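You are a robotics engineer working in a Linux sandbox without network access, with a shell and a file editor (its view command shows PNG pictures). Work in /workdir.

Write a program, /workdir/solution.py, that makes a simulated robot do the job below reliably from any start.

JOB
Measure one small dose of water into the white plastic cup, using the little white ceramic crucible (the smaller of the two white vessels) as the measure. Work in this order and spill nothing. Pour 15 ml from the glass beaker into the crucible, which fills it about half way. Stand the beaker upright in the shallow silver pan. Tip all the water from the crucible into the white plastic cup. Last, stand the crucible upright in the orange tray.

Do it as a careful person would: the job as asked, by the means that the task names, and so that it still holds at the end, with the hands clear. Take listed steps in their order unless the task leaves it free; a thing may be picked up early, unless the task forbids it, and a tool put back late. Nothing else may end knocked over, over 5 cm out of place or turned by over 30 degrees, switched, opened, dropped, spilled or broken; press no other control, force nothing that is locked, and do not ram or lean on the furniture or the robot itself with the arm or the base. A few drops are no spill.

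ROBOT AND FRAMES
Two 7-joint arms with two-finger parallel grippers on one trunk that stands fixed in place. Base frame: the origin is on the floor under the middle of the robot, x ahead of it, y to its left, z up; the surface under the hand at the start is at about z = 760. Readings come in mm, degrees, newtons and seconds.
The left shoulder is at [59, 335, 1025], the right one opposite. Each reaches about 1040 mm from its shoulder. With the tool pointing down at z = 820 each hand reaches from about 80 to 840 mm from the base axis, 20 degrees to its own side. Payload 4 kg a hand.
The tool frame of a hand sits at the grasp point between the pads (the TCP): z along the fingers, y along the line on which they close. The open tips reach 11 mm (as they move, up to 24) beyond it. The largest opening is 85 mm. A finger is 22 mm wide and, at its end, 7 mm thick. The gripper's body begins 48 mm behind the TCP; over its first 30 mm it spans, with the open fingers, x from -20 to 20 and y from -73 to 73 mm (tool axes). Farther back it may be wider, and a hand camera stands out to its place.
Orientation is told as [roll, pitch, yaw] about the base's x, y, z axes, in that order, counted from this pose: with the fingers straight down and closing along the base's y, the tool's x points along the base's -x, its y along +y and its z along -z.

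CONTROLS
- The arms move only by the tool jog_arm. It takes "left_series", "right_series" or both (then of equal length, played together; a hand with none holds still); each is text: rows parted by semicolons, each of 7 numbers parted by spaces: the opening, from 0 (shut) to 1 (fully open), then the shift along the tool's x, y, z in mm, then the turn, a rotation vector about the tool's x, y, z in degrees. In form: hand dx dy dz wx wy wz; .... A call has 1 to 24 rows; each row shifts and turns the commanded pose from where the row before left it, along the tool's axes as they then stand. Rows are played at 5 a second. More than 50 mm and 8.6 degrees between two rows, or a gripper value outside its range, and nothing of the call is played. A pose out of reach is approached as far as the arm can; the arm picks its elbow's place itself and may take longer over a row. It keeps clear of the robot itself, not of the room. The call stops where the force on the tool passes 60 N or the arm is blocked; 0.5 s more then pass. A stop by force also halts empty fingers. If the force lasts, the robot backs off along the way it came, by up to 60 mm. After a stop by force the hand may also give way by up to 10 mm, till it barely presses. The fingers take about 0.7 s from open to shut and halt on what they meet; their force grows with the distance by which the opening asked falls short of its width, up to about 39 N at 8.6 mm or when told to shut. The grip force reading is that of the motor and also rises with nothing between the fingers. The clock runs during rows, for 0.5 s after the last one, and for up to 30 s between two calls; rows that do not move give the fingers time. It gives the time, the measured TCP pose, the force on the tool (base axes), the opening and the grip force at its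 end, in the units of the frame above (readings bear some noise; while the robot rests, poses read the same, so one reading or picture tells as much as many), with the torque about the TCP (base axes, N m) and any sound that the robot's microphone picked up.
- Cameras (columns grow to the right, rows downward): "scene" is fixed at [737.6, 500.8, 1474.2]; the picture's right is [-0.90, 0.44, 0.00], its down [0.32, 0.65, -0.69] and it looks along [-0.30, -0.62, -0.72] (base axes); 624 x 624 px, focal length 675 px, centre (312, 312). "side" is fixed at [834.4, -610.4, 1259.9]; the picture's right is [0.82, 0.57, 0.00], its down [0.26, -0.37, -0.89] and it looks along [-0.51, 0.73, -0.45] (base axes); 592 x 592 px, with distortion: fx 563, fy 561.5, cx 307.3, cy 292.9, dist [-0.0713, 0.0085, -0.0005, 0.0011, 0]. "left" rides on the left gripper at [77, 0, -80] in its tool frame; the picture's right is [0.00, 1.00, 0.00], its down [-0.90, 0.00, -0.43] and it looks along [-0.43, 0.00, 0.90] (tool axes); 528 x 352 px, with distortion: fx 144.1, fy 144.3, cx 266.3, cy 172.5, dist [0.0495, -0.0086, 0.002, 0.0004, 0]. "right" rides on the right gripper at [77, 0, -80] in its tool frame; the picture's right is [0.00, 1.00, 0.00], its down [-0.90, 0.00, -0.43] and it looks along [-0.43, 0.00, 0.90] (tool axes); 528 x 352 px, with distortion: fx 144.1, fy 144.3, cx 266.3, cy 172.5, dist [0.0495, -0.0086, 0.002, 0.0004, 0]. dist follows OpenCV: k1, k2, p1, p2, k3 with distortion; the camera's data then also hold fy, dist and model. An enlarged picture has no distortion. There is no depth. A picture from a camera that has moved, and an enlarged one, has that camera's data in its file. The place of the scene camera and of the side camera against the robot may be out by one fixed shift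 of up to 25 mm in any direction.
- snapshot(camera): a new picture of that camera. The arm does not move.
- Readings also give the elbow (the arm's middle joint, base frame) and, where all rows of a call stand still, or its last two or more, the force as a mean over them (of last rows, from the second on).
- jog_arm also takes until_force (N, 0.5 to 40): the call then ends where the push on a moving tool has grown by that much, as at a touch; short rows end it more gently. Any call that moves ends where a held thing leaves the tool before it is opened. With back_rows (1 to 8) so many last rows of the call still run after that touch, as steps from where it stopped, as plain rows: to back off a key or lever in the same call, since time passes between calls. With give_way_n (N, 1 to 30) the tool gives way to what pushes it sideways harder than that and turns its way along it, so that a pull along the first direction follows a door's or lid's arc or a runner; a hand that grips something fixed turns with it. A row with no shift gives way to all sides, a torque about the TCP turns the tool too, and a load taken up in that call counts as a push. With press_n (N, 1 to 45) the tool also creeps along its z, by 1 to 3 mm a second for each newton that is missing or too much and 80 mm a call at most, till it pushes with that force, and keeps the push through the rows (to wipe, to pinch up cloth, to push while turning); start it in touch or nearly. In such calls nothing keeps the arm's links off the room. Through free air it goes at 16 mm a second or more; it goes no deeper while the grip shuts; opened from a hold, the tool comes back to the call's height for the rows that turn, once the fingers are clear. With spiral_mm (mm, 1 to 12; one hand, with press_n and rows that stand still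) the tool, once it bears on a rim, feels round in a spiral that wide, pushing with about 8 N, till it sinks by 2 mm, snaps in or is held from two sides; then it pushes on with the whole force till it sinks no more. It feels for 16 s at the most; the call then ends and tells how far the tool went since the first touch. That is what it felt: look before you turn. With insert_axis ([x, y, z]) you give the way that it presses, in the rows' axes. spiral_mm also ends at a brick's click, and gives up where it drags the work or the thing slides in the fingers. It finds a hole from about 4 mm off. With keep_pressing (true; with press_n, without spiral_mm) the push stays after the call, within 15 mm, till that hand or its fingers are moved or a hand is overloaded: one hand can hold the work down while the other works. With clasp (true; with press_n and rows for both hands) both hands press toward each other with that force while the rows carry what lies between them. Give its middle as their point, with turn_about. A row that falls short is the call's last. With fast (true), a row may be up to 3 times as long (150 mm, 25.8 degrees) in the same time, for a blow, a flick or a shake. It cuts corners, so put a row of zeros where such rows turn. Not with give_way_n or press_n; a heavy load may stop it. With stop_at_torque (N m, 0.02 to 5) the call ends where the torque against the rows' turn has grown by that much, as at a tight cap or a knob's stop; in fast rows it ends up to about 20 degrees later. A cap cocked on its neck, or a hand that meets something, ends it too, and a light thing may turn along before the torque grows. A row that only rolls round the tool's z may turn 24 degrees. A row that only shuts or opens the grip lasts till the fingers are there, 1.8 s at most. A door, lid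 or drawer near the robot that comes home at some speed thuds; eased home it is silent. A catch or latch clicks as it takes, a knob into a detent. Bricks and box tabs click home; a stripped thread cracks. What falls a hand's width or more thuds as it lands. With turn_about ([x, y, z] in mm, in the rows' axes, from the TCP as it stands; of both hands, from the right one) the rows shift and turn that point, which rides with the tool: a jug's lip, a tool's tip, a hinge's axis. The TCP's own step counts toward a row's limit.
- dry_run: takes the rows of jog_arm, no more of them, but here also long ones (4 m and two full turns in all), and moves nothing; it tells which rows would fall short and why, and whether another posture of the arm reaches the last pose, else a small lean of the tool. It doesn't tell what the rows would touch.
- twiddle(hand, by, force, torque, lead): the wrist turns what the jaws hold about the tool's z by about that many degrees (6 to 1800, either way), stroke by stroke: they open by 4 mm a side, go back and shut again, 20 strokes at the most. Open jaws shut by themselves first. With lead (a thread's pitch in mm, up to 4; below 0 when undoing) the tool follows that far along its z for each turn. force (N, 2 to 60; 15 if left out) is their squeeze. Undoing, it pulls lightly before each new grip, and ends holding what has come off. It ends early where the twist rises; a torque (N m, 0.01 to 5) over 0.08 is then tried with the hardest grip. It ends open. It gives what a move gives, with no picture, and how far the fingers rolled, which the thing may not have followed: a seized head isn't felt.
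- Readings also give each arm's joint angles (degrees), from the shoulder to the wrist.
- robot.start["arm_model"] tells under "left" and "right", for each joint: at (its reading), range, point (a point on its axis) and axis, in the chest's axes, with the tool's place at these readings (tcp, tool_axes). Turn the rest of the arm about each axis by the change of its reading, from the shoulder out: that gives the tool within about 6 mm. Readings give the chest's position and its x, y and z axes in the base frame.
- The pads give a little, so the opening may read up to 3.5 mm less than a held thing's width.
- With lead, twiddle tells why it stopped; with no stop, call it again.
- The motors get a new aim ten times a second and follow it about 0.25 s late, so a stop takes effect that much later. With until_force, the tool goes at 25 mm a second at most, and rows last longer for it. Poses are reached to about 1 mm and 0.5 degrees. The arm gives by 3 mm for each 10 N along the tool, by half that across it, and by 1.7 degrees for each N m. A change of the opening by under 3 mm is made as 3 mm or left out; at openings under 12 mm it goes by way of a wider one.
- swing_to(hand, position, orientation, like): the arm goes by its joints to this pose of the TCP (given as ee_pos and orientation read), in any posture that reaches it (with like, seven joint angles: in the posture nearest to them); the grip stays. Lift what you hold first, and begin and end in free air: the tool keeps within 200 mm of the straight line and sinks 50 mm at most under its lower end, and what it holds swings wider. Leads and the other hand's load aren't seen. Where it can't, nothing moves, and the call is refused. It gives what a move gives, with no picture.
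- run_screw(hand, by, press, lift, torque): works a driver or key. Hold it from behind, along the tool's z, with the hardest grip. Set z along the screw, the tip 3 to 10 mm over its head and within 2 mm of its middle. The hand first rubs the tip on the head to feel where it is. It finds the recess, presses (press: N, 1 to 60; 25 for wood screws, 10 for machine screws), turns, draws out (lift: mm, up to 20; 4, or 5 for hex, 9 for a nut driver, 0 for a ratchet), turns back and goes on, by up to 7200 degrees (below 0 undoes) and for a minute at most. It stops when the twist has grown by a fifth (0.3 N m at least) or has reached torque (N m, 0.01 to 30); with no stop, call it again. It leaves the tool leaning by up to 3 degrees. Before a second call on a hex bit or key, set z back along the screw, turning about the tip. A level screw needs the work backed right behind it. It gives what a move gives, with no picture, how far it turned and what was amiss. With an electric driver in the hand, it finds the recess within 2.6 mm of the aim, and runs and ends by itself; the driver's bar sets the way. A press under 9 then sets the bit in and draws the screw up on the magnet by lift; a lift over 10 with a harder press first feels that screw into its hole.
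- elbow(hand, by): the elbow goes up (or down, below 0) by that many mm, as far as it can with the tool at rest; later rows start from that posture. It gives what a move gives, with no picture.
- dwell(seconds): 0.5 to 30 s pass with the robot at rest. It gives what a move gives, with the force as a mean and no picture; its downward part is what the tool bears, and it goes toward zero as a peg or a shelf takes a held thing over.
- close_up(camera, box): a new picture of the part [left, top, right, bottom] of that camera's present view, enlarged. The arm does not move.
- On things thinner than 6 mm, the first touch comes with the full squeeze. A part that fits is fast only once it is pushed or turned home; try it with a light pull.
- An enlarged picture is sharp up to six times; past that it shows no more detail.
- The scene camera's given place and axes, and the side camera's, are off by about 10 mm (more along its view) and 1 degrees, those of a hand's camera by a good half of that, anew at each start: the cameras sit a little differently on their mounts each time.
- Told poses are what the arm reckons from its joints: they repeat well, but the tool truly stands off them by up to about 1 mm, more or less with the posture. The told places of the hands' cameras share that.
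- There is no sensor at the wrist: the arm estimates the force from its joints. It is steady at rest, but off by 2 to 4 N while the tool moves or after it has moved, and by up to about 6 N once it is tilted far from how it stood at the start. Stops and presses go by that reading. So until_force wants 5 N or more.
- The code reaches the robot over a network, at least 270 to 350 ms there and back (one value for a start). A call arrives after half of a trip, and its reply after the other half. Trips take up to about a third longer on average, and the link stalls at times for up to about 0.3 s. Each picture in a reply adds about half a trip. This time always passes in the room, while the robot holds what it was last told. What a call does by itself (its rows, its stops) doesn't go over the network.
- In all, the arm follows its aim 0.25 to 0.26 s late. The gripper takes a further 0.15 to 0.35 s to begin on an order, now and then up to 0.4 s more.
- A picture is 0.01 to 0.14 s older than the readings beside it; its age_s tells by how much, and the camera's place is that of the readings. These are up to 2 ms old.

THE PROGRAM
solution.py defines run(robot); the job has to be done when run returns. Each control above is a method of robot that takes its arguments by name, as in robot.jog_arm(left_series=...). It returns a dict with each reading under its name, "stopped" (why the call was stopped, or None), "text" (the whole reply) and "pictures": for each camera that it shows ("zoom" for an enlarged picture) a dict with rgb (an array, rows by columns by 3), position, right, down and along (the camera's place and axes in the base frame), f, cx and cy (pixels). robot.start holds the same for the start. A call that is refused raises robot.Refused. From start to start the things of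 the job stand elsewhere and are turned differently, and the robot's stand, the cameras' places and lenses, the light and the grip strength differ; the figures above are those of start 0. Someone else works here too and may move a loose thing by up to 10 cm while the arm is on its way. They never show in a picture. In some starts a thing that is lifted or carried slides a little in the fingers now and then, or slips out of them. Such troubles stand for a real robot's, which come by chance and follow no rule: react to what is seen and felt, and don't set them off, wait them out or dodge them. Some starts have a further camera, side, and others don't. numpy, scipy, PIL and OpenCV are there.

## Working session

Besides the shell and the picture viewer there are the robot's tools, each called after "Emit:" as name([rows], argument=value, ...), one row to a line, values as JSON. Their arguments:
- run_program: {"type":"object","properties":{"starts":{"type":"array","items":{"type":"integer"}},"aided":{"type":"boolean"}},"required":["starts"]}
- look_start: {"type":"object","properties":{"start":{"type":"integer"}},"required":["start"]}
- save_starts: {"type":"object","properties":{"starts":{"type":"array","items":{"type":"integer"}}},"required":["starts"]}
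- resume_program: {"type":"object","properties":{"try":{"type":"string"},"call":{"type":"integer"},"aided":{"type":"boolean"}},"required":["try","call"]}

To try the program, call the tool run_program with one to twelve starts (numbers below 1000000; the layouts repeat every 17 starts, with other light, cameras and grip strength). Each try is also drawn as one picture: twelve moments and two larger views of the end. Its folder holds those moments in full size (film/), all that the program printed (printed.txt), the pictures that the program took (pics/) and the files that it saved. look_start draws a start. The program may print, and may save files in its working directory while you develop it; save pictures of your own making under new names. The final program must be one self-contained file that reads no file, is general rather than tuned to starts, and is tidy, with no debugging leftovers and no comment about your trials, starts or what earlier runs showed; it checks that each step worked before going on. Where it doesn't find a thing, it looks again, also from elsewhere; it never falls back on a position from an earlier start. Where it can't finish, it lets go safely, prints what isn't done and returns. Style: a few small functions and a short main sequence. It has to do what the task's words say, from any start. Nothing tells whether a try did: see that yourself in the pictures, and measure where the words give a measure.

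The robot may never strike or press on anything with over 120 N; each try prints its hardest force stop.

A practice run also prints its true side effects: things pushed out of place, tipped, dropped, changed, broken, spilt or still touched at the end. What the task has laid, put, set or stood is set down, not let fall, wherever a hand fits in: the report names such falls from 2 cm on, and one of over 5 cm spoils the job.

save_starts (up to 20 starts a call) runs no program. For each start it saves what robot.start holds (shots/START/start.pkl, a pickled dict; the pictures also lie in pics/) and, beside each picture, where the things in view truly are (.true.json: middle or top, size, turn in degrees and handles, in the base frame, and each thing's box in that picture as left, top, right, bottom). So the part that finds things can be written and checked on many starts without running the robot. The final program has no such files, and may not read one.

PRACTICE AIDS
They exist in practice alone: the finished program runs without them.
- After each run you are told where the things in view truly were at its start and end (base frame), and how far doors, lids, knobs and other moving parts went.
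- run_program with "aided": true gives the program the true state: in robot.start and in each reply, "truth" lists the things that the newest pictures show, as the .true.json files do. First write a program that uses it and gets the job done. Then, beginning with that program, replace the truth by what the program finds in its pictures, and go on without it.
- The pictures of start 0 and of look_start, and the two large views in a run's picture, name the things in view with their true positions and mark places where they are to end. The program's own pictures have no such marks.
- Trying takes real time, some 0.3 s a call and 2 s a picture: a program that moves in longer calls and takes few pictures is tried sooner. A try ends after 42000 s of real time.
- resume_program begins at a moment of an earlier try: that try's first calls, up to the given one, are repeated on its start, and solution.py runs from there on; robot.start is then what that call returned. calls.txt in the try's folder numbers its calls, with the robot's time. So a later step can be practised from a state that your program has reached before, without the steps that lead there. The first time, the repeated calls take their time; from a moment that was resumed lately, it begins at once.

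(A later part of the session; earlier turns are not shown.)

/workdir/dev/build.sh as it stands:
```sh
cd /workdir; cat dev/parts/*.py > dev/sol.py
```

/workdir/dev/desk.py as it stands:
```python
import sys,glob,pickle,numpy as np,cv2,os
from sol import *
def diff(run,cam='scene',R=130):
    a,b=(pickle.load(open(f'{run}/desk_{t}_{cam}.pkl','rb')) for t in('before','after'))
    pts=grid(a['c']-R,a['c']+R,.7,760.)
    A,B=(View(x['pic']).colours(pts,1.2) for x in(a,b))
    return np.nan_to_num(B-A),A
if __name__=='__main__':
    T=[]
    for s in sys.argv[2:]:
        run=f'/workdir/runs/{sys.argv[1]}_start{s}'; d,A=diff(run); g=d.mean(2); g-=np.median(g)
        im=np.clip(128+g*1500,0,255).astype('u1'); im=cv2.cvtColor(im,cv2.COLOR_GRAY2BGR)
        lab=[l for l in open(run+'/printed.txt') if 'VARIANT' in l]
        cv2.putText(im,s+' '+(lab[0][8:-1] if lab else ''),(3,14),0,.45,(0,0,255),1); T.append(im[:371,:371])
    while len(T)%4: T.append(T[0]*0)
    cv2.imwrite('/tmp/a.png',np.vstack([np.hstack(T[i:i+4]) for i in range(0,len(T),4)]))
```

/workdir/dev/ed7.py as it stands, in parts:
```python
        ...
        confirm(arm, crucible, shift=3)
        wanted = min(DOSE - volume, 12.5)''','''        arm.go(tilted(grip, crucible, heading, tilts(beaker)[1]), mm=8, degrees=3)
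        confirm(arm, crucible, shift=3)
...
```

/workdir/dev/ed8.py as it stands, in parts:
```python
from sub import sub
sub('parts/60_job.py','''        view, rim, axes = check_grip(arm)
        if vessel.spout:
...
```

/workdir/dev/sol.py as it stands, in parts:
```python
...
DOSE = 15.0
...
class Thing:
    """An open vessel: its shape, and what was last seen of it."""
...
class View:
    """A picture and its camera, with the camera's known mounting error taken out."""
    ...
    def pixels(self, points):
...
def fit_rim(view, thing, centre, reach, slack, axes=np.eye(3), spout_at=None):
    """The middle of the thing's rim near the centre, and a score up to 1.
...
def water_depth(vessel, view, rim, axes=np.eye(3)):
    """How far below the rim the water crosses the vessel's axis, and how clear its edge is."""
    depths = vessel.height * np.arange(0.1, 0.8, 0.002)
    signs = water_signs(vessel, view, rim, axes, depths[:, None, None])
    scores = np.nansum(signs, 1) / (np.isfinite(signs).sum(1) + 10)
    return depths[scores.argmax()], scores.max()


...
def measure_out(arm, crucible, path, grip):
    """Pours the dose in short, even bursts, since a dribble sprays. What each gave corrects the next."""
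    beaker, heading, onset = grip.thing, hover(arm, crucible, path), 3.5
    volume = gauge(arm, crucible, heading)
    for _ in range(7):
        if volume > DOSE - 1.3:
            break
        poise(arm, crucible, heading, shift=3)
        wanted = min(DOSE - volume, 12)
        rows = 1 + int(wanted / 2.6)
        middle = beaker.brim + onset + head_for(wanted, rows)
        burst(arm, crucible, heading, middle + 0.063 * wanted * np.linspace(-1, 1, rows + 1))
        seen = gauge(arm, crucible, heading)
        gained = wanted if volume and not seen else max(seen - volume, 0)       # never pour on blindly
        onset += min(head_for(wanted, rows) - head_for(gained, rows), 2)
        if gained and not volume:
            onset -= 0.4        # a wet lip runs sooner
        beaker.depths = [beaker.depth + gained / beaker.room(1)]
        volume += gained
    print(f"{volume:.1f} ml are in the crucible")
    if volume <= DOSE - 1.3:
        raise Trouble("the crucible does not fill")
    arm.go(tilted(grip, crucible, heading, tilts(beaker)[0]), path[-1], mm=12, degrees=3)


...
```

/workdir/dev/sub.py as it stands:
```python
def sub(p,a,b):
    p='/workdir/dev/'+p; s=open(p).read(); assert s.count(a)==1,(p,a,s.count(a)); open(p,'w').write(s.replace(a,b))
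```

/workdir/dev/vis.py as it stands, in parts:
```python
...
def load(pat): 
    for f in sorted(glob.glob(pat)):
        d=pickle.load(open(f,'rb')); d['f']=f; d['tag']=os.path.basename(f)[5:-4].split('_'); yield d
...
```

```bash
cd /workdir/dev; cat > sat.py <<'EOF'
from data import *
out=[]
for d in sorted(glob.glob('/workdir/runs/02[0-4]*')+glob.glob('/workdir/runs/019*')):
    fs=sorted(glob.glob(d+'/p*_measu_*_crucible.pkl'))
    if len(fs)<3: continue
    x=pickle.load(open(fs[-1],'rb')); v=View(x['pic'],x['ctx']['err']); t=Thing(**x['ctx']['thing'])
    rim,sc=fit_rim(v,t,t.top,15,7); dep,cl=water_depth(t,v,rim)
    px=v.pixels((rim-12*UP+np.linspace(0,1,8)[:,None,None]*15*AROUND).reshape(-1,3)).astype(int); rgb=x['pic']['rgb'][px[:,1].clip(0,x['pic']['rgb'].shape[0]-1),px[:,0].clip(0,x['pic']['rgb'].shape[1]-1)]
    out.append((np.mean(rgb.min(1)>250),np.mean(x['pic']['rgb'].min(2)>250),cl,d[15:].replace('_start','.')))
for o in sorted(out)[::-1][:14]: print('%.2f %.2f clear %.3f %s'%o)
print(np.round(sorted(o[2] for o in out),3)[:14],len(out))
EOF
python3 sat.py
```

```text
0.23 0.55 clear 0.000 19.103
0.03 0.76 clear 0.048 20.103
0.00 0.15 clear 0.002 21.103
0.00 0.00 clear 0.115 24.27
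0.00 0.00 clear 0.128 23.27
0.00 0.00 clear 0.126 19.114
0.00 0.00 clear 0.120 19.109
0.00 0.00 clear 0.128 20.6
0.00 0.00 clear 0.121 23.114
0.00 0.00 clear 0.116 19.102
0.00 0.00 clear 0.110 20.124
0.00 0.00 clear 0.103 23.131
0.00 0.00 clear 0.133 24.114
0.00 0.00 clear 0.132 24.120
[0.  0.  0.  0.1 0.1 0.1 0.1 0.1 0.1 0.1 0.1 0.1 0.1 0.1] 55
```

```bash
cd /workdir/dev; cat > g103b.py <<'EOF'
from data import *
ims=[]
for d,idx in(('021_start103',(1,3,5)),('020_start103',(1,3,5))):
    fs=sorted(glob.glob(f'/workdir/runs/{d}/p*_measu_*_crucible.pkl'))
    for i in idx:
        x=pickle.load(open(fs[min(i,len(fs)-1)],'rb')); v=View(x['pic'],x['ctx']['err']); t=Thing(**x['ctx']['thing'])
        rim,sc=fit_rim(v,t,t.top,15,7); dep,cl=water_depth(t,v,rim); rgb=x['pic']['rgb']
        print(d,i,'sc %.2f depth %.1f clear %.3f'%(sc,dep,cl),[round(float(np.mean(rgb[...,k]>250)),2) for k in range(3)])
        ims.append(cv2.resize(rgb,(330,330)))
cv2.imwrite('/tmp/a.png',np.vstack([np.hstack(ims[:3]),np.hstack(ims[3:])])[...,::-1])
EOF
python3 g103b.py
```

```text
021_start103 1 sc 0.28 depth 24.0 clear -0.007 [0.64, 0.59, 0.58]
021_start103 3 sc 0.24 depth 18.3 clear 0.055 [0.66, 0.6, 0.59]
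021_start103 5 sc 0.26 depth 9.8 clear 0.016 [0.79, 0.76, 0.76]
020_start103 1 sc 0.30 depth 24.1 clear -0.008 [0.71, 0.62, 0.61]
020_start103 3 sc 0.23 depth 18.5 clear 0.044 [0.74, 0.68, 0.69]
020_start103 5 sc 0.25 depth 15.5 clear 0.048 [0.8, 0.77, 0.78]
```

View /tmp/a.png

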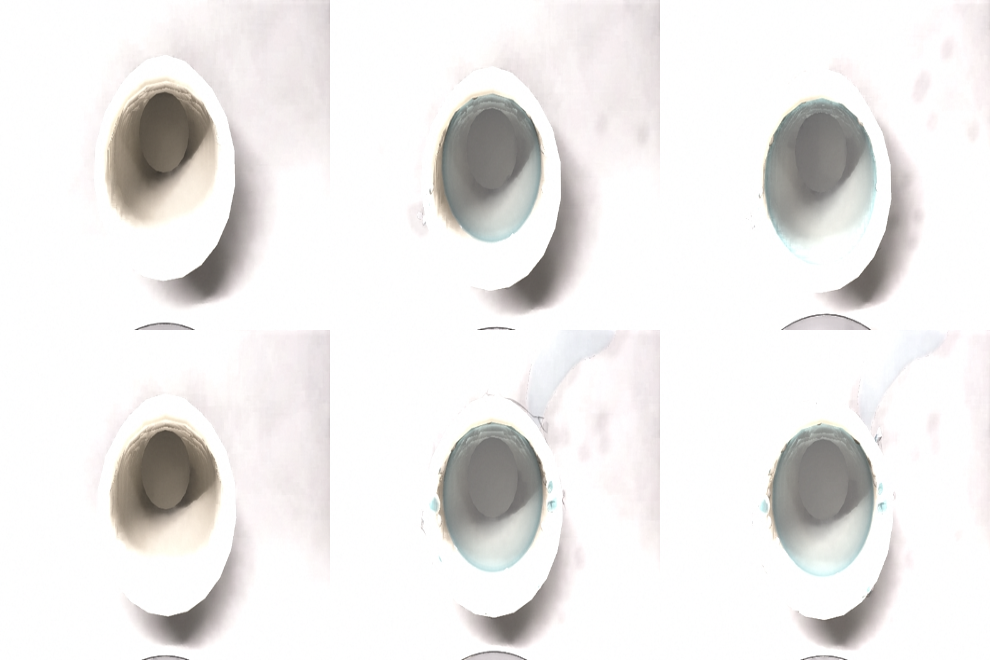

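```bash
cd /workdir/dev; python3 - <<'EOF'
from sub import sub
sub('parts/60_job.py','wanted = min(DOSE - volume, 12)','wanted = min(DOSE - volume, 12.5)')
EOF
sh build.sh; rm -f RIG; awk 'length>120' sol.py; python3 -c "import sol"
```

```text
(no output)
```

Emit:
run_program(starts=[152,153,154,155,156,157,158,159,160,161,162,164], aided=true)

```text
start 152: the program ran to its end; ended at 367 s after 184 calls; force stops 0; side effects: something was spilt; picture: runs/025_start152/film.png
truly, at the start (base frame, mm): lab beaker middle [687.0, -222.0, 807.0], turned -48.0 degrees; crucible middle [422.0, -178.0, 780.0], turned -82.0 degrees; weighing pan middle [573.0, -171.0, 768.0], turned -173.0 degrees; plastic cup middle [521.0, 110.0, 790.0], turned 137.0 degrees; small sample tray middle [737.0, -9.0, 772.0], turned 1.0 degrees; keyboard middle [510.0, -540.0, 773.0], turned -87.0 degrees; flat monitor middle [760.0, -600.0, 920.0], turned -93.0 degrees
truly, at the end (base frame, mm): lab beaker middle [572.0, -168.0, 811.0], turned -79.0 degrees; crucible middle [737.0, -9.0, 784.0], turned -83.0 degrees; weighing pan middle [573.0, -171.0, 767.0], turned -173.0 degrees; plastic cup middle [521.0, 110.0, 790.0], turned 137.0 degrees; small sample tray middle [737.0, -9.0, 772.0], turned 1.0 degrees; bench cloth middle [363.0, 618.0, 901.0], its own corners [[250.0, 707.0, 901.0], [272.0, 511.0, 901.0], [469.0, 532.0, 901.0], [447.0, 728.0, 901.0]], 100% lying open; keyboard middle [510.0, -540.0, 773.0], turned -87.0 degrees; focus knob middle [410.0, 760.0, 948.0], turned to 0.0 degrees (shut 0.0, open 270.0); metallurgical microscope power switch middle [335.0, 800.0, 941.0], turned to -0.0 degrees (shut 0.0, open 24.0); metallurgical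 microscope photo button middle [335.0, 848.0, 946.0], slid to -0.0 (shut 0.0, open 4.0); flat monitor middle [760.0, -600.0, 920.0], turned -93.0 degrees
truly, parts that move: focus knob turns from 0 (shut) to 270 (open) degrees: 0 at the start, 0 to 0 on the way, 0 at the end; metallurgical microscope power switch turns from 0 (shut) to 24 (open) degrees: -0 at the start, -0 to -0 on the way, -0 at the end; metallurgical microscope photo button slides from 0 (shut) to 4 (open) mm: -0 at the start, -0 to -0 on the way, -0 at the end
14.4 ml are in the crucible
calls 180 clock 367 real 2112

start 153: the program ran to its end; ended at 402 s after 198 calls; force stops 0; side effects: none; picture: runs/025_start153/film.png
truly, at the start (base frame, mm): lab beaker middle [431.0, -39.0, 807.0], turned 10.0 degrees; crucible middle [468.0, 62.0, 780.0], turned -9.0 degrees; weighing pan middle [442.0, -208.0, 768.0], turned -159.0 degrees; plastic cup middle [671.0, 214.0, 790.0], turned 135.0 degrees; small sample tray middle [690.0, 36.0, 772.0], turned -50.0 degrees
truly, at the end (base frame, mm): lab beaker middle [442.0, -211.0, 811.0], turned 70.0 degrees; crucible middle [690.0, 36.0, 784.0], turned 125.0 degrees; weighing pan middle [442.0, -208.0, 767.0], turned -159.0 degrees; plastic cup middle [671.0, 214.0, 790.0], turned 135.0 degrees; small sample tray middle [690.0, 36.0, 772.0], turned -51.0 degrees; bench cloth middle [363.0, 618.0, 901.0], its own corners [[250.0, 707.0, 901.0], [271.0, 511.0, 901.0], [469.0, 532.0, 901.0], [447.0, 728.0, 901.0]], 100% lying open; keyboard middle [510.0, -540.0, 773.0], turned -87.0 degrees; focus knob middle [410.0, 760.0, 948.0], turned to 0.0 degrees (shut 0.0, open 270.0); metallurgical microscope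 power switch middle [335.0, 800.0, 941.0], turned to -0.0 degrees (shut 0.0, open 24.0); flat monitor middle [760.0, -600.0, 920.0], turned -93.0 degrees
truly, parts that move: focus knob turns from 0 (shut) to 270 (open) degrees: 0 at the start, 0 to 0 on the way, 0 at the end; metallurgical microscope power switch turns from 0 (shut) to 24 (open) degrees: -0 at the start, -0 to -0 on the way, -0 at the end
14.8 ml are in the crucible
calls 194 clock 402 real 2767

start 154: the program ran to its end; ended at 388 s after 196 calls; force stops 0; side effects: none; picture: runs/025_start154/film.png
truly, at the start (base frame, mm): lab beaker middle [416.0, -220.0, 807.0], turned 20.0 degrees; crucible middle [551.0, 53.0, 780.0], turned 98.0 degrees; weighing pan middle [577.0, -135.0, 768.0], turned 111.0 degrees; plastic cup middle [501.0, 136.0, 790.0], turned -7.0 degrees; small sample tray middle [700.0, 166.0, 772.0], turned 37.0 degrees
truly, at the end (base frame, mm): lab beaker middle [577.0, -135.0, 811.0], turned 20.0 degrees; crucible middle [702.0, 166.0, 784.0], turned 100.0 degrees; weighing pan middle [577.0, -135.0, 767.0], turned 111.0 degrees; plastic cup middle [501.0, 136.0, 790.0], turned -7.0 degrees; small sample tray middle [700.0, 166.0, 772.0], turned 37.0 degrees; bench cloth middle [363.0, 618.0, 901.0], its own corners [[250.0, 707.0, 901.0], [272.0, 511.0, 901.0], [469.0, 532.0, 901.0], [447.0, 728.0, 901.0]], 100% lying open; keyboard middle [510.0, -540.0, 773.0], turned -87.0 degrees; focus knob middle [410.0, 760.0, 948.0], turned to 0.0 degrees (shut 0.0, open 270.0); metallurgical microscope power switch middle [335.0, 800.0, 941.0], turned to -0.0 degrees (shut 0.0, open 24.0); flat monitor middle [760.0, -600.0, 920.0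], turned -93.0 degrees
truly, parts that move: focus knob turns from 0 (shut) to 270 (open) degrees: 0 at the start, 0 to 0 on the way, 0 at the end; metallurgical microscope power switch turns from 0 (shut) to 24 (open) degrees: -0 at the start, -0 to -0 on the way, -0 at the end
14.3 ml are in the crucible
calls 192 clock 387 real 2471

start 155: the program ran to its end; ended at 500 s after 247 calls; force stops 0; side effects: none; picture: runs/025_start155/film.png
truly, at the start (base frame, mm): lab beaker middle [505.0, -203.0, 807.0], turned -172.0 degrees; crucible middle [721.0, -17.0, 780.0], turned 0.0 degrees; weighing pan middle [705.0, -127.0, 768.0], turned -46.0 degrees; plastic cup middle [488.0, 58.0, 790.0], turned 89.0 degrees; small sample tray middle [533.0, 239.0, 772.0], turned 159.0 degrees
truly, at the end (base frame, mm): lab beaker middle [707.0, -125.0, 811.0], turned -127.0 degrees; crucible middle [534.0, 240.0, 784.0], turned 42.0 degrees; weighing pan middle [705.0, -127.0, 767.0], turned -46.0 degrees; plastic cup middle [488.0, 58.0, 790.0], turned 89.0 degrees; small sample tray middle [533.0, 239.0, 772.0], turned 159.0 degrees; bench cloth middle [413.0, 618.0, 901.0], its own corners [[300.0, 707.0, 901.0], [322.0, 511.0, 901.0], [519.0, 532.0, 901.0], [497.0, 728.0, 901.0]], 100% lying open; keyboard middle [560.0, -540.0, 773.0], turned -87.0 degrees; focus knob middle [460.0, 760.0, 948.0], turned to 0.0 degrees (shut 0.0, open 270.0); metallurgical microscope power switch middle [385.0, 800.0, 941.0], turned to -0.0 degrees (shut 0.0, open 24.0)
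truly, parts that move: focus knob turns from 0 (shut) to 270 (open) degrees: 0 at the start, 0 to 0 on the way, 0 at the end; metallurgical microscope power switch turns from 0 (shut) to 24 (open) degrees: -0 at the start, -0 to -0 on the way, -0 at the end
Looking again: the crucible is not where it was
14.6 ml are in the crucible
calls 243 clock 500 real 2806

start 156: the program ran to its end; ended at 492 s after 240 calls; force stops 0; side effects: none; picture: runs/025_start156/film.png
truly, at the start (base frame, mm): lab beaker middle [551.0, -182.0, 807.0], turned 88.0 degrees; crucible middle [476.0, 27.0, 780.0], turned -104.0 degrees; weighing pan middle [771.0, -107.0, 768.0], turned -173.0 degrees; plastic cup middle [550.0, 12.0, 790.0], turned 9.0 degrees; small sample tray middle [697.0, 167.0, 772.0], turned 112.0 degrees
truly, at the end (base frame, mm): lab beaker middle [775.0, -108.0, 811.0], turned 148.0 degrees; crucible middle [699.0, 168.0, 784.0], turned -112.0 degrees; weighing pan middle [771.0, -107.0, 767.0], turned -173.0 degrees; plastic cup middle [550.0, 12.0, 790.0], turned 9.0 degrees; small sample tray middle [698.0, 167.0, 772.0], turned 112.0 degrees; bench cloth middle [413.0, 618.0, 901.0], its own corners [[300.0, 707.0, 901.0], [322.0, 511.0, 901.0], [519.0, 532.0, 901.0], [497.0, 728.0, 901.0]], 100% lying open; keyboard middle [560.0, -540.0, 773.0], turned -87.0 degrees; focus knob middle [460.0, 760.0, 948.0], turned to 0.0 degrees (shut 0.0, open 270.0)
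truly, parts that move: focus knob turns from 0 (shut) to 270 (open) degrees: 0 at the start, 0 to 0 on the way, 0 at the end; metallurgical microscope power switch turns from 0 (shut) to 24 (open) degrees: -0 at the start, -0 to -0 on the way, -0 at the end
14.0 ml are in the crucible
Taking it afresh: the crucible does not go into the tray
Looking again: the crucible is not where it was
calls 236 clock 492 real 2716

start 157: the program ran to its end; ended at 385 s after 193 calls; force stops 0; side effects: none; picture: runs/025_start157/film.png
truly, at the start (base frame, mm): lab beaker middle [596.0, -82.0, 807.0], turned -175.0 degrees; crucible middle [541.0, 134.0, 780.0], turned 166.0 degrees; weighing pan middle [597.0, -211.0, 768.0], turned -148.0 degrees; plastic cup middle [482.0, 252.0, 790.0], turned -115.0 degrees; small sample tray middle [389.0, 117.0, 772.0], turned 164.0 degrees
truly, at the end (base frame, mm): lab beaker middle [599.0, -211.0, 811.0], turned 135.0 degrees; crucible middle [389.0, 116.0, 784.0], turned 136.0 degrees; weighing pan middle [597.0, -211.0, 767.0], turned -148.0 degrees; plastic cup middle [482.0, 252.0, 790.0], turned -115.0 degrees; small sample tray middle [389.0, 117.0, 772.0], turned 164.0 degrees; bench cloth middle [363.0, 618.0, 901.0], its own corners [[250.0, 707.0, 901.0], [272.0, 511.0, 901.0], [469.0, 532.0, 901.0], [447.0, 728.0, 901.0]], 100% lying open; keyboard middle [510.0, -540.0, 773.0], turned -87.0 degrees; focus knob middle [410.0, 760.0, 948.0], turned to 0.0 degrees (shut 0.0, open 270.0); metallurgical microscope power switch middle [335.0, 800.0, 941.0], turned to -0.0 degrees (shut 0.0, open 24.0); flat monitor middle [760.0, -600.0, 920.0], turned -93.0 degrees
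truly, parts that move: focus knob turns from 0 (shut) to 270 (open) degrees: 0 at the start, 0 to 0 on the way, 0 at the end; metallurgical microscope power switch turns from 0 (shut) to 24 (open) degrees: -0 at the start, -0 to -0 on the way, -0 at the end
15.0 ml are in the crucible
calls 189 clock 384 real 2768

start 158: the program ran to its end; ended at 417 s after 204 calls; force stops 0; side effects: none; picture: runs/025_start158/film.png
truly, at the start (base frame, mm): lab beaker middle [526.0, -266.0, 807.0], turned -176.0 degrees; crucible middle [507.0, -17.0, 780.0], turned -70.0 degrees; weighing pan middle [778.0, -131.0, 768.0], turned 67.0 degrees; plastic cup middle [599.0, 56.0, 790.0], turned -52.0 degrees; small sample tray middle [790.0, 191.0, 772.0], turned -45.0 degrees
truly, at the end (base frame, mm): lab beaker middle [780.0, -130.0, 811.0], turned -131.0 degrees; crucible middle [789.0, 190.0, 784.0], turned 33.0 degrees; weighing pan middle [778.0, -131.0, 767.0], turned 67.0 degrees; plastic cup middle [599.0, 56.0, 790.0], turned -52.0 degrees; small sample tray middle [790.0, 191.0, 772.0], turned -45.0 degrees; bench cloth middle [413.0, 568.0, 901.0], its own corners [[300.0, 657.0, 901.0], [322.0, 461.0, 901.0], [519.0, 482.0, 901.0], [497.0, 678.0, 901.0]], 100% lying open; focus knob middle [460.0, 710.0, 948.0], turned to 0.0 degrees (shut 0.0, open 270.0); metallurgical microscope power switch middle [385.0, 750.0, 941.0], turned to -0.0 degrees (shut 0.0, open 24.0); keyboard middle [560.0, -590.0, 773.0], turned -87.0 degrees
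truly, parts that move: focus knob turns from 0 (shut) to 270 (open) degrees: 0 at the start, 0 to 0 on the way, 0 at the end; metallurgical microscope power switch turns from 0 (shut) to 24 (open) degrees: -0 at the start, -0 to -0 on the way, -0 at the end; microscope lamp knob turns from 0 (shut) to 120 (open) degrees: 0 at the start, 0 to 0 on the way, 0 at the end
14.8 ml are in the crucible
calls 200 clock 417 real 2710

start 159: the program ran to its end; ended at 395 s after 187 calls; force stops 0; side effects: none; picture: runs/025_start159/film.png
truly, at the start (base frame, mm): lab beaker middle [391.0, 9.0, 807.0], turned 99.0 degrees; crucible middle [381.0, -86.0, 780.0], turned -133.0 degrees; weighing pan middle [657.0, -168.0, 768.0], turned -101.0 degrees; plastic cup middle [628.0, 268.0, 790.0], turned 68.0 degrees; small sample tray middle [617.0, -18.0, 772.0], turned 124.0 degrees
truly, at the end (base frame, mm): lab beaker middle [658.0, -170.0, 811.0], turned 158.0 degrees; crucible middle [618.0, -19.0, 784.0], turned 16.0 degrees; weighing pan middle [657.0, -168.0, 767.0], turned -101.0 degrees; plastic cup middle [628.0, 268.0, 790.0], turned 68.0 degrees; small sample tray middle [617.0, -18.0, 772.0], turned 124.0 degrees; bench cloth middle [363.0, 618.0, 901.0], its own corners [[250.0, 707.0, 901.0], [271.0, 511.0, 901.0], [469.0, 532.0, 901.0], [447.0, 728.0, 901.0]], 100% lying open; keyboard middle [510.0, -540.0, 773.0], turned -87.0 degrees; flat monitor middle [760.0, -600.0, 920.0], turned -93.0 degrees
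14.7 ml are in the crucible
calls 183 clock 394 real 2460

start 160: the program ran to its end; ended at 372 s after 185 calls; force stops 0; side effects: none; picture: runs/025_start160/film.png
truly, at the start (base frame, mm): lab beaker middle [436.0, -189.0, 807.0], turned 119.0 degrees; crucible middle [530.0, -98.0, 780.0], turned -113.0 degrees; weighing pan middle [568.0, -215.0, 768.0], turned 93.0 degrees; plastic cup middle [469.0, 277.0, 790.0], turned 21.0 degrees; small sample tray middle [672.0, 128.0, 772.0], turned -139.0 degrees
truly, at the end (base frame, mm): lab beaker middle [572.0, -216.0, 811.0], turned 134.0 degrees; crucible middle [673.0, 127.0, 784.0], turned -83.0 degrees; weighing pan middle [568.0, -215.0, 767.0], turned 93.0 degrees; plastic cup middle [469.0, 277.0, 790.0], turned 21.0 degrees; small sample tray middle [672.0, 128.0, 772.0], turned -139.0 degrees; bench cloth middle [363.0, 618.0, 901.0], its own corners [[250.0, 707.0, 901.0], [271.0, 511.0, 901.0], [469.0, 532.0, 901.0], [447.0, 728.0, 901.0]], 100% lying open; keyboard middle [510.0, -540.0, 773.0], turned -87.0 degrees; focus knob middle [410.0, 760.0, 948.0], turned to 0.0 degrees (shut 0.0, open 270.0); metallurgical microscope power switch middle [335.0, 800.0, 941.0], turned to -0.0 degrees (shut 0.0, open 24.0); flat monitor middle [760.0, -600.0, 920.0], turned -93.0 degrees
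truly, parts that move: focus knob turns from 0 (shut) to 270 (open) degrees: 0 at the start, 0 to 0 on the way, 0 at the end; metallurgical microscope power switch turns from 0 (shut) to 24 (open) degrees: -0 at the start, -0 to -0 on the way, -0 at the end
14.5 ml are in the crucible
calls 181 clock 372 real 2536

start 161: the program ran to its end; ended at 371 s after 184 calls; force stops 0; side effects: none; picture: runs/025_start161/film.png
truly, at the start (base frame, mm): lab beaker middle [564.0, -225.0, 807.0], turned -126.0 degrees; crucible middle [393.0, -153.0, 780.0], turned 52.0 degrees; weighing pan middle [611.0, -65.0, 768.0], turned -57.0 degrees; plastic cup middle [431.0, 29.0, 790.0], turned -162.0 degrees; small sample tray middle [515.0, 296.0, 772.0], turned -133.0 degrees
truly, at the end (base frame, mm): lab beaker middle [613.0, -62.0, 811.0], turned -97.0 degrees; crucible middle [514.0, 296.0, 784.0], turned 48.0 degrees; weighing pan middle [611.0, -65.0, 767.0], turned -57.0 degrees; plastic cup middle [431.0, 29.0, 790.0], turned -162.0 degrees; small sample tray middle [515.0, 296.0, 772.0], turned -133.0 degrees; bench cloth middle [363.0, 618.0, 901.0], its own corners [[250.0, 707.0, 901.0], [271.0, 511.0, 901.0], [469.0, 532.0, 901.0], [447.0, 728.0, 901.0]], 100% lying open; keyboard middle [510.0, -540.0, 773.0], turned -87.0 degrees; focus knob middle [410.0, 760.0, 948.0], turned to 0.0 degrees (shut 0.0, open 270.0); metallurgical microscope power switch middle [335.0, 800.0, 941.0], turned to -0.0 degrees (shut 0.0, open 24.0); flat monitor middle [760.0, -600.0, 920.0], turned -93.0 degrees
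truly, parts that move: focus knob turns from 0 (shut) to 270 (open) degrees: 0 at the start, 0 to 0 on the way, 0 at the end; metallurgical microscope power switch turns from 0 (shut) to 24 (open) degrees: -0 at the start, -0 to -0 on the way, -0 at the end
14.7 ml are in the crucible
calls 180 clock 371 real 2247

start 162: the program ran to its end; ended at 506 s after 238 calls; force stops 0; side effects: none; picture: runs/025_start162/film.png
truly, at the start (base frame, mm): lab beaker middle [485.0, -241.0, 807.0], turned 4.0 degrees; crucible middle [459.0, -98.0, 780.0], turned -78.0 degrees; weighing pan middle [692.0, -53.0, 768.0], turned 137.0 degrees; plastic cup middle [690.0, 252.0, 790.0], turned -122.0 degrees; small sample tray middle [792.0, 128.0, 772.0], turned 146.0 degrees; bench cloth middle [413.0, 568.0, 901.0], its own corners [[300.0, 657.0, 901.0], [321.0, 461.0, 901.0], [519.0, 482.0, 901.0], [497.0, 678.0, 901.0]], 100% lying open
truly, at the end (base frame, mm): lab beaker middle [677.0, -72.0, 811.0], turned -95.0 degrees; crucible middle [791.0, 130.0, 784.0], turned -157.0 degrees; weighing pan middle [678.0, -71.0, 767.0], turned 140.0 degrees; plastic cup middle [690.0, 252.0, 790.0], turned -122.0 degrees; small sample tray middle [792.0, 128.0, 772.0], turned 146.0 degrees; bench cloth middle [413.0, 568.0, 901.0], its own corners [[300.0, 657.0, 901.0], [321.0, 461.0, 901.0], [519.0, 482.0, 901.0], [497.0, 678.0, 901.0]], 100% lying open; focus knob middle [460.0, 710.0, 948.0], turned to 0.0 degrees (shut 0.0, open 270.0); metallurgical microscope power switch middle [385.0, 750.0, 941.0], turned to -0.0 degrees (shut 0.0, open 24.0); keyboard middle [560.0, -590.0, 773.0], turned -87.0 degrees
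truly, parts that move: focus knob turns from 0 (shut) to 270 (open) degrees: 0 at the start, 0 to 0 on the way, 0 at the end; metallurgical microscope power switch turns from 0 (shut) to 24 (open) degrees: -0 at the start, -0 to -0 on the way, -0 at the end
Looking again: the spout points another way
14.9 ml are in the crucible
Taking it afresh: the crucible has slid too far
calls 234 clock 506 real 2907

start 164: the program ran to its end; ended at 385 s after 185 calls; force stops 0; side effects: none; picture: runs/025_start164/film.png
truly, at the start (base frame, mm): lab beaker middle [436.0, 27.0, 807.0], turned 117.0 degrees; crucible middle [580.0, 193.0, 780.0], turned -62.0 degrees; weighing pan middle [652.0, -200.0, 768.0], turned -178.0 degrees; plastic cup middle [534.0, 300.0, 790.0], turned -2.0 degrees; small sample tray middle [692.0, 130.0, 772.0], turned 36.0 degrees; bench cloth middle [363.0, 618.0, 901.0], its own corners [[250.0, 707.0, 901.0], [272.0, 511.0, 901.0], [469.0, 532.0, 901.0], [447.0, 728.0, 901.0]], 100% lying open
truly, at the end (base frame, mm): lab beaker middle [654.0, -201.0, 811.0], turned 148.0 degrees; crucible middle [693.0, 129.0, 784.0], turned -152.0 degrees; weighing pan middle [652.0, -200.0, 767.0], turned -178.0 degrees; plastic cup middle [534.0, 300.0, 790.0], turned -2.0 degrees; small sample tray middle [692.0, 130.0, 772.0], turned 36.0 degrees; bench cloth middle [363.0, 618.0, 901.0], its own corners [[250.0, 707.0, 901.0], [272.0, 511.0, 901.0], [469.0, 532.0, 901.0], [447.0, 728.0, 901.0]], 100% lying open; keyboard middle [510.0, -540.0, 773.0], turned -87.0 degrees; flat monitor middle [760.0, -600.0, 920.0], turned -93.0 degrees
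truly, parts that move: focus knob turns from 0 (shut) to 270 (open) degrees: 0 at the start, 0 to 0 on the way, 0 at the end
14.5 ml are in the crucible
calls 181 clock 384 real 2396
```

```bash
cd /workdir; grep -v "survey" runs/025_start152/ev.txt | grep "measure_out\|tip_out\|take grip" | cut -c1-150; python3 dev/desk.py 025 152 153 154 155 156 157 158 159 160 161 162 164
```

```text
78 152 take grip beaker sc 0.46 slide [-0.6  0.   0.3] tw 0 L10.3 w 69.9 err [-0.2  0.4  0.2] tilt 0/0 lvl 46.0
80 155 take grip beaker sc 0.47 slide [-0.9  0.   0.3] tw 0 L10.3 w 69.9 err [-0.2  0.   0.7] tilt 0/0 lvl 46.0
83 163 measure_out sight r crucible OK sc 0.56 [ 421.6 -177.4] err [-0.4  0.6] dz 0.8 
84 163 measure_out grip beaker sc 0.45 slide [-0.2  0.   0.1] tw 0 L10.3 w 69.9 err [0.6 0.1 0.2] tilt 0/0 lvl 45.6
86 166 measure_out grip beaker sc 0.43 slide [-0.2  0.  -0.1] tw 0 L10.3 w 69.9 err [ 0.2 -0.3  0.4] tilt 25/25 
88 169 measure_out sight r crucible OK sc 0.44 [ 421.3 -177.7] err [-0.7  0.3] dz 0.8 
88 169 measure_out CONTENT 0.0 21.0(-2)
90 171 measure_out grip beaker sc 0.42 slide [-0.8  0.   0.5] tw 0 L10.3 w 69.9 err [ 0.3 -0.1  0.5] tilt 25/25 
92 174 measure_out grip beaker sc 0.43 slide [-0.1  0.   0.7] tw 0 L10.3 w 69.9 err [ 0.7 -0.3  0.3] tilt 41/41 
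93 174 measure_out sight r crucible OK sc 0.39 [ 421.3 -177.3] err [-0.7  0.7] dz 0.6 
94 177 measure_out/burst BURST [6.8 7.2 7.5 7.8 8.1 8.4] brim 50.3 [40. 46.]
98 186 measure_out sight r crucible OK sc 0.39 [ 421.5 -177.7] err [-0.5  0.3] dz 0.7 
98 186 measure_out CONTENT 14.4 12.8(111)
137 279 take grip crucible sc 0.41 slide [-0.4  0.  -0.1] tw 0 L34.7 w 40.7 err [-0.7  0.6 -0.1] tilt 0/1 
139 282 take grip crucible sc 0.46 slide [-0.6  0.  -0.7] tw 0 L34.7 w 40.7 err [-0.8  0.3 -0.8] tilt 1/1 
145 298 tip_out sight l cup OK sc 0.52 [522.2 110.9] err [1.2 0.9] dz -2.4 
146 298 tip_out grip crucible sc 0.48 slide [-0.8  0.  -0.1] tw 0 L34.7 w 40.7 err [-0.4  0.4 -0.4] tilt 1/0 
148 303 tip_out grip crucible sc 0.41 slide [-0.3  0.  -0.9] tw 0 L34.7 w 40.7 err [-0.4 -0.3 -0.5] tilt 16/16 
150 305 tip_out grip crucible sc 0.43 slide [-0.6  0.  -0.1] tw 0 L34.7 w 40.7 err [-0.8  0.3 -0.2] tilt 16/16 
152 307 tip_out grip crucible sc 0.36 slide [-0.6  0.  -0.2] tw 0 L34.7 w 40.7 err [-0.4  0.  -0.5] tilt 23/23 
153 307 tip_out sight l cup OK sc 0.42 [521.3 110.2] err [0.3 0.2] dz -0.7 
159 326 tip_out grip crucible sc 0.33 slide [-0.5  0.   0.2] tw 0 L34.7 w 40.7 err [-0.5 -0.2 -0.6] tilt 23/23 
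159 326 tip_out CONTENT 0.0 17.2(5)
```

View /tmp/a.png

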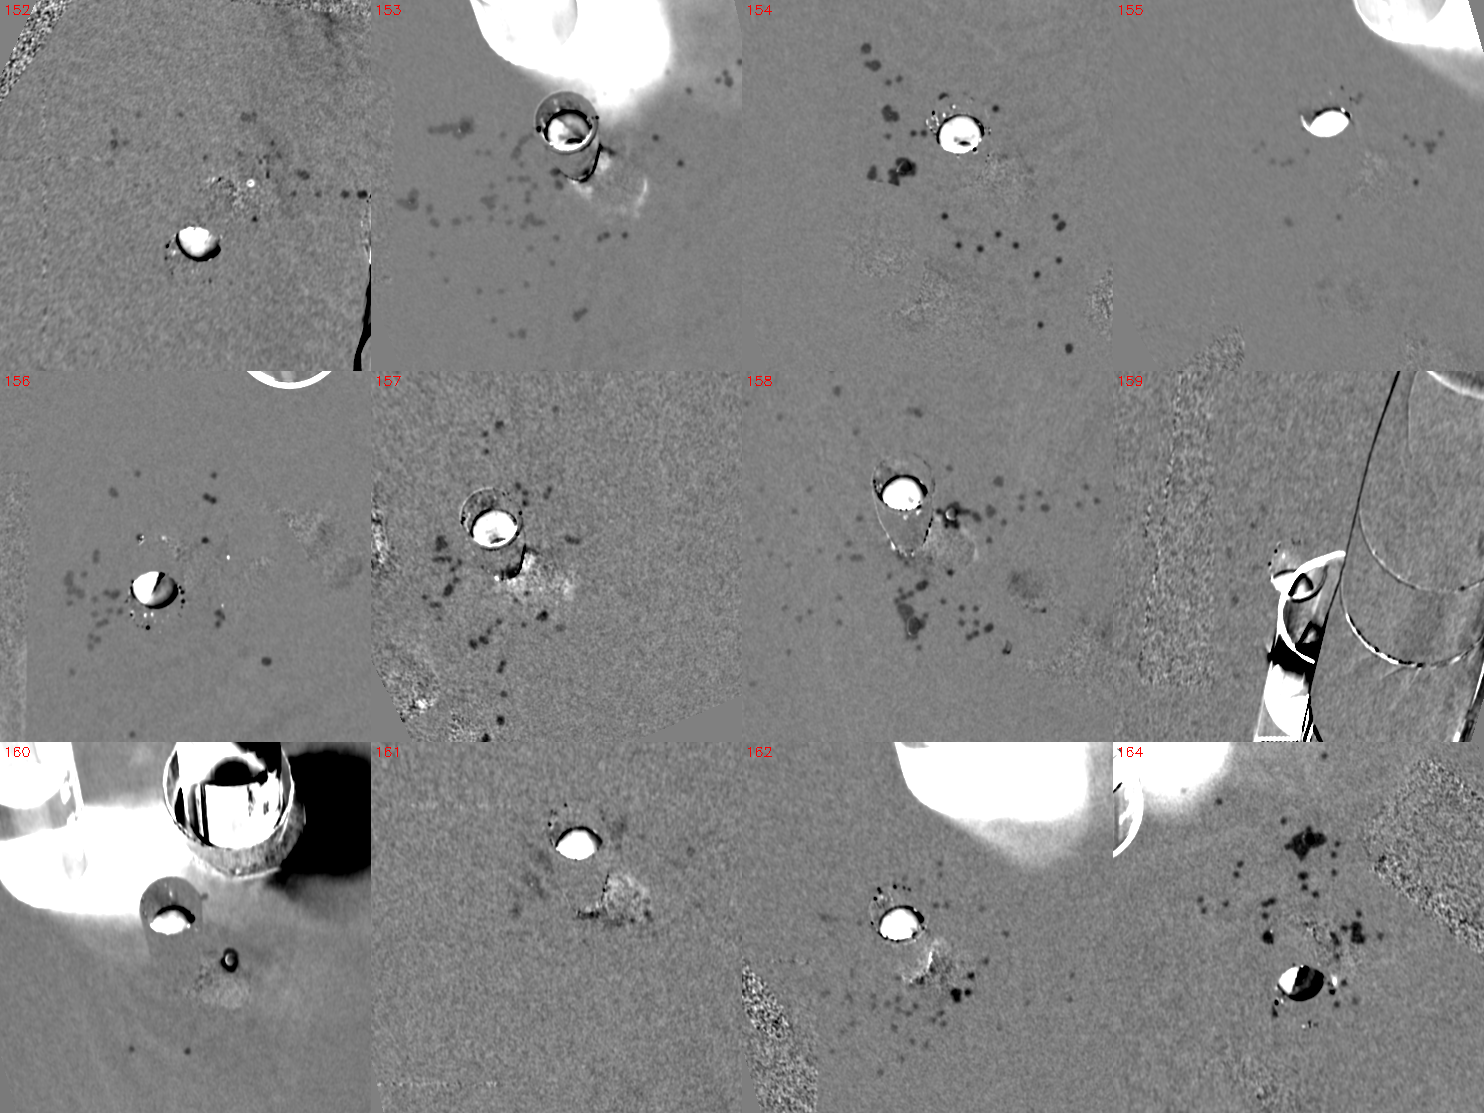

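View /workdir/runs/025_start152/film.png

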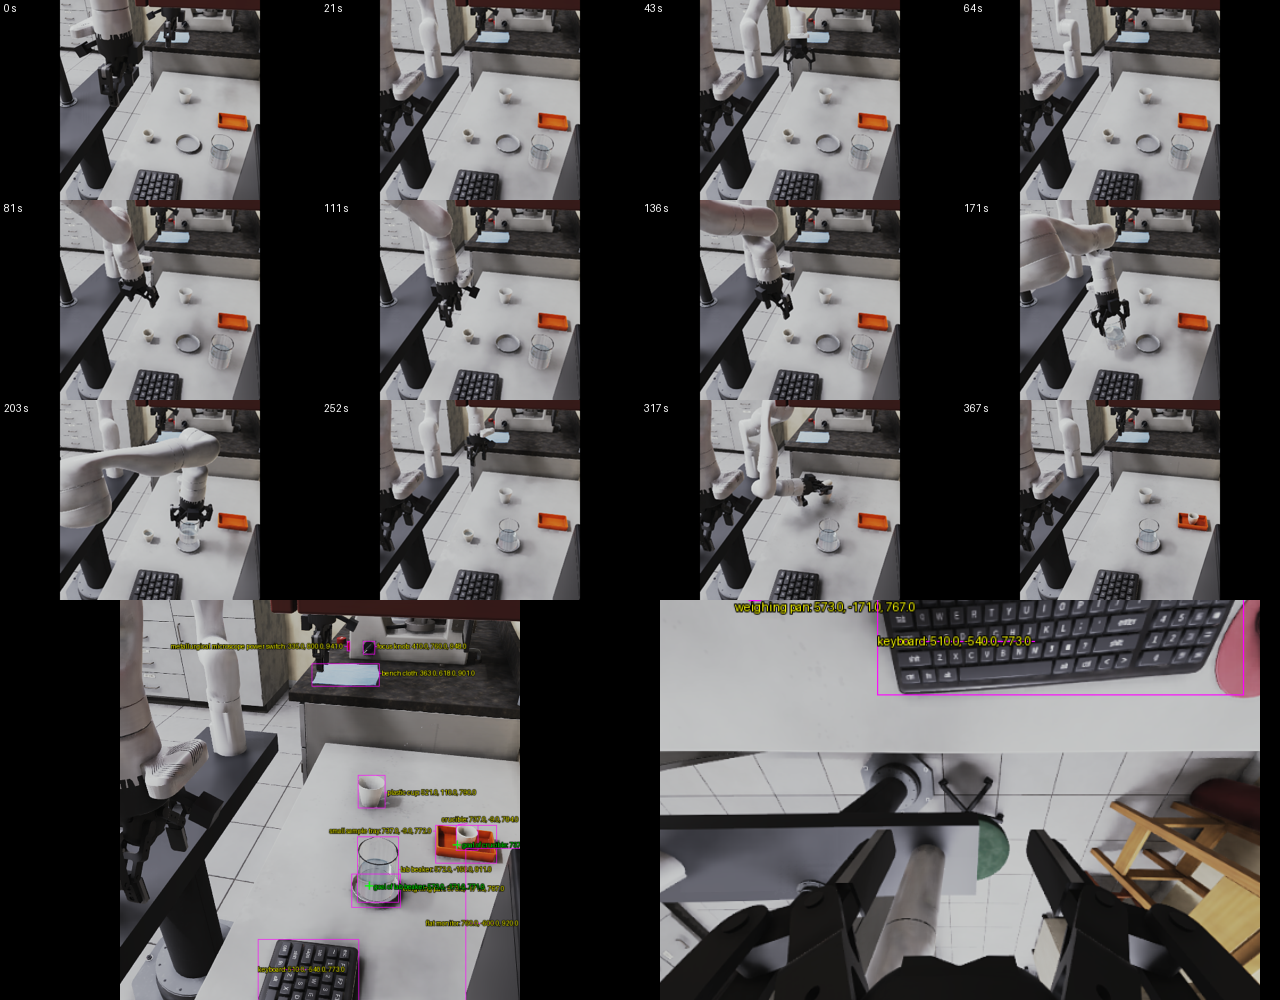

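```bash
cd /workdir; ls runs/025_start152/film runs/025_start152/*.pkl | sed 's/.*\///' | tail -48 | tr '\n' ' '; awk '$1>=99' runs/025_start152/log.txt | grep -v "^1[12][0-9] " | sed -e 's/\] \[[^]]*\] \([0-9.]*\) \[/] \1 [/' | cut -c1-130 | head -50
```

```text
p075_take_right_beaker.pkl p078_take_right_beaker.pkl p080_take_right_beaker.pkl p083_measu_right_crucible.pkl p084_measu_right_beaker.pkl p086_measu_right_beaker.pkl p088_measu_right_crucible.pkl p090_measu_right_beaker.pkl p092_measu_right_beaker.pkl p093_measu_right_crucible.pkl p098_measu_right_crucible.pkl p103_stand_right_pan.pkl p104_stand_right_beaker.pkl p107_stand_right_beaker.pkl p114_stand-find_right_beaker.pkl p116_stand-find_right_pan.pkl p129_take_left_crucible.pkl p131_take_left_crucible.pkl p134_take_left_crucible.pkl p137_take_left_crucible.pkl p139_take_left_crucible.pkl p145_tip_o_left_cup.pkl p146_tip_o_left_crucible.pkl p148_tip_o_left_crucible.pkl p150_tip_o_left_crucible.pkl p152_tip_o_left_crucible.pkl p153_tip_o_left_cup.pkl p159_tip_o_left_crucible.pkl p163_stand_left_tray.pkl p164_stand_left_crucible.pkl p167_stand_left_crucible.pkl p174_stand-find_left_crucible.pkl p176_stand-find_left_tray.pkl start.pkl  film: 00_0s.png 01_21s.png 02_43s.png 03_64s.png 04_81s.png 05_111s.png 06_136s.png 07_171s.png 08_203s.png 09_252s.png 10_317s.png 11_367s.png 99 187.7 measure_out jog_arm right [453.8, -213.1, 856.6] [-0.2, -15.6, -48.3] 69.9 [-0.1, -1.0, 0.5] None 
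100 189.8 measure_out jog_arm right [452.4, -213.4, 888.7] [0.1, -15.1, -47.8] 69.9 [1.3, -1.0, -1.4] None 
101 192.5 stand jog_arm right [452.5, -212.8, 889.1] [0.0, 10.0, -47.7] 69.9 [1.8, -1.9, -0.7] None 
102 196.0 stand jog_arm right [589.1, -245.5, 864.3] [-0.2, 10.6, -78.1] 69.9 [1.3, 0.7, -0.7] None 
105 199.5 stand jog_arm right [572.5, -169.5, 864.6] [-0.1, 10.1, -77.7] 69.9 [0.9, -2.7, -2.3] None 
106 200.8 stand jog_arm right [572.3, -169.6, 867.4] [-0.1, 10.1, -77.7] 69.9 [1.0, -2.2, -3.1] None 
108 202.8 stand/touch_down jog_arm right [573.1, -169.8, 866.4] [0.4, 10.6, -77.6] 69.9 [1.4, -2.2, -1.5] None 
109 204.2 stand/touch_down jog_arm right [572.7, -170.4, 846.3] [-0.1, 10.5, -77.7] 69.9 [2.2, -0.6, -1.2] None 
130 268.6 take jog_arm left [410.7, -135.7, 852.7] [-0.3, 35.2, 104.8] 57.4 [-0.8, 1.0, 2.5] None 
132 270.4 take jog_arm left [411.8, -137.7, 847.9] [0.3, 35.1, 105.2] 57.4 [0.2, 1.2, 2.8] None 
133 274.7 take jog_arm left [422.4, -177.9, 791.1] [-0.1, 34.7, 104.9] 57.4 [-0.4, 0.2, 1.4] None 
135 277.6 take jog_arm left [422.5, -177.4, 791.2] [-0.2, 34.7, 104.8] 40.7 [-0.3, 0.4, 4.3] None 
136 278.8 take jog_arm left [422.5, -177.4, 791.2] [-0.3, 35.2, 104.8] 40.7 [0.7, 0.0, 4.1] None 
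138 281.5 take jog_arm left [421.4, -177.6, 804.2] [0.5, 35.1, 105.2] 40.7 [-0.7, -0.1, -0.2] None 
140 285.4  swing_to left [421.2, -177.7, 804.8] [0.5, 35.1, 105.2] 40.7 [-0.5, 0.0, -0.7] None 
141 288.2  swing_to left [421.2, -177.5, 804.0] [0.5, 35.1, 105.2] 40.7 [-0.3, 0.2, -0.5] None 
142 289.4 tip_out jog_arm left [421.2, -177.4, 806.1] [0.5, 35.1, 105.2] 40.7 [-0.3, 0.4, -0.1] None 
143 293.8 tip_out jog_arm left [522.4, 28.7, 832.9] [0.3, 35.0, 71.6] 40.7 [0.7, 1.0, 1.7] None 
144 298.3 tip_out jog_arm left [601.0, 188.5, 806.0] [0.0, 34.5, 44.6] 40.7 [1.9, -1.0, 0.4] None 
147 302.6 tip_out jog_arm left [533.8, 122.9, 874.3] [-0.2, 18.9, 45.1] 40.7 [1.3, 0.6, -0.5] None 
149 304.7 tip_out jog_arm left [534.1, 122.8, 859.8] [0.2, 18.7, 44.7] 40.7 [-1.2, -0.6, 0.9] None 
151 307.2 tip_out jog_arm left [534.9, 122.7, 860.0] [0.1, 11.5, 44.9] 40.7 [-1.0, 0.3, -0.1] None 
154 309.8 tip_out jog_arm left [533.2, 122.6, 859.5] [0.1, 11.5, 44.9] 40.7 [-0.8, 0.3, 0.2] None 
155 313.6 tip_out jog_arm left [528.6, 117.4, 851.6] [-0.5, -32.1, 45.3] 40.7 [0.0, -0.3, 0.9] None 
156 317.4 tip_out jog_arm left [519.2, 107.3, 852.9] [0.6, -75.1, 44.4] 40.7 [-0.7, -1.0, -0.2] None 
157 321.3 tip_out dwell right [328.1, -419.3, 1000.2] [0.1, 0.0, -180.0] 85.1 [1.2, -1.3, 2.0] None 
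158 326.1 tip_out jog_arm left [533.1, 122.1, 859.6] [0.0, 11.4, 44.8] 40.7 [0.1, 0.3, 0.0] None 
160 328.5 tip_out jog_arm left [532.5, 122.5, 873.9] [0.1, 18.9, 44.9] 40.7 [0.0, 0.1, 0.7] None 
161 330.6 stand jog_arm left [532.8, 122.8, 874.0] [0.1, 34.6, 45.1] 40.7 [0.0, -0.1, -1.3] None 
162 335.3 stand jog_arm left [708.7, 99.0, 805.2] [0.0, 34.7, 104.5] 40.7 [-0.6, 0.6, 0.7] None 
165 339.7 stand jog_arm left [737.2, -8.9, 838.0] [0.0, 34.7, 105.0] 40.7 [-1.2, 1.1, 1.3] None 
166 340.9 stand jog_arm left [737.2, -8.4, 830.2] [0.0, 34.7, 105.1] 40.7 [-0.3, 0.6, 1.3] None 
168 342.9 stand/touch_down jog_arm left [736.3, -8.7, 830.6] [0.0, 34.7, 105.0] 40.7 [0.1, 0.6, 0.9] None 
169 344.3 stand/touch_down jog_arm left [736.9, -8.8, 808.9] [0.0, 34.7, 104.5] 40.7 [0.0, 0.4, 1.2] None 
170 348.3 stand/touch_down jog_arm left [737.2, -8.4, 795.3] [0.0, 34.7, 105.0] 40.7 [-0.6, -0.4, 2.8] stopped in row 16 (left han
171 350.4 stand jog_arm left [737.1, -8.3, 795.3] [-0.1, 34.7, 105.0] 57.8 [-0.9, -0.3, 2.0] None 
172 353.0 stand jog_arm left [725.2, 33.1, 856.7] [-0.1, 34.7, 105.0] 57.8 [-0.5, 0.1, 2.1] None 
173 354.6 stand jog_arm left [725.8, 33.4, 910.7] [-0.1, 34.7, 105.0] 57.8 [0.9, 0.8, 1.6] None 
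175 356.8 stand jog_arm left [708.4, 100.4, 909.5] [-0.1, 34.8, 104.6] 57.8 [-1.1, 0.0, 1.5] None 
177 360.8  jog_arm left [390.2, 124.7, 910.6] [0.2, 8.0, 132.1] 57.8 [0.1, -1.6, 1.6] None 
178 362.3  jog_arm left [399.9, 150.2, 910.5] [0.2, 5.0, 135.0] 57.8 [-0.8, -1.0, 0.9] None 
179 364.3  jog_arm left [364.9, 220.2, 910.3] [0.1, 2.5, 157.5] 57.8 [0.2, -1.6, 0.8] None 
180 367.2  jog_arm left [330.6, 419.9, 1000.6] [-0.1, 0.0, 180.0] 57.8 [-0.3, 0.2, 0.3] None 
```

```bash
cd /workdir; cat > dev/wet.py <<'EOF'
import cv2,numpy as np,pickle,glob,sys
d=glob.glob('/workdir/runs/%s'%sys.argv[1])[0]; F=sorted(glob.glob(d+'/film/*.png'))
a,b=(cv2.GaussianBlur(cv2.imread(F[i]).astype('f4'),(0,0),.8) for i in(int(sys.argv[2]),-1))
diff=np.clip(128+(b/ b.mean()*a.mean()-a)*10,0,255).astype('u1'); h=diff.shape[0]
big=cv2.resize(diff[h//3:,h//3:],(720,720))
ims=[]
for n in sys.argv[3:]:
    x=pickle.load(open(glob.glob(d+'/p%03d*'%int(n))[0],'rb'))['pic']['rgb'][...,::-1]; x=cv2.resize(x,(360,360)); ims.append(cv2.putText(x.copy(),n,(5,20),0,.7,(0,0,255),2))
cv2.imwrite('/tmp/a.png',np.hstack([big,np.vstack([np.hstack(ims[:2]),np.hstack(ims[2:4])])]))
EOF
python3 dev/wet.py 025_start152 3 98 131 159 164
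```

```text
(no output)
```

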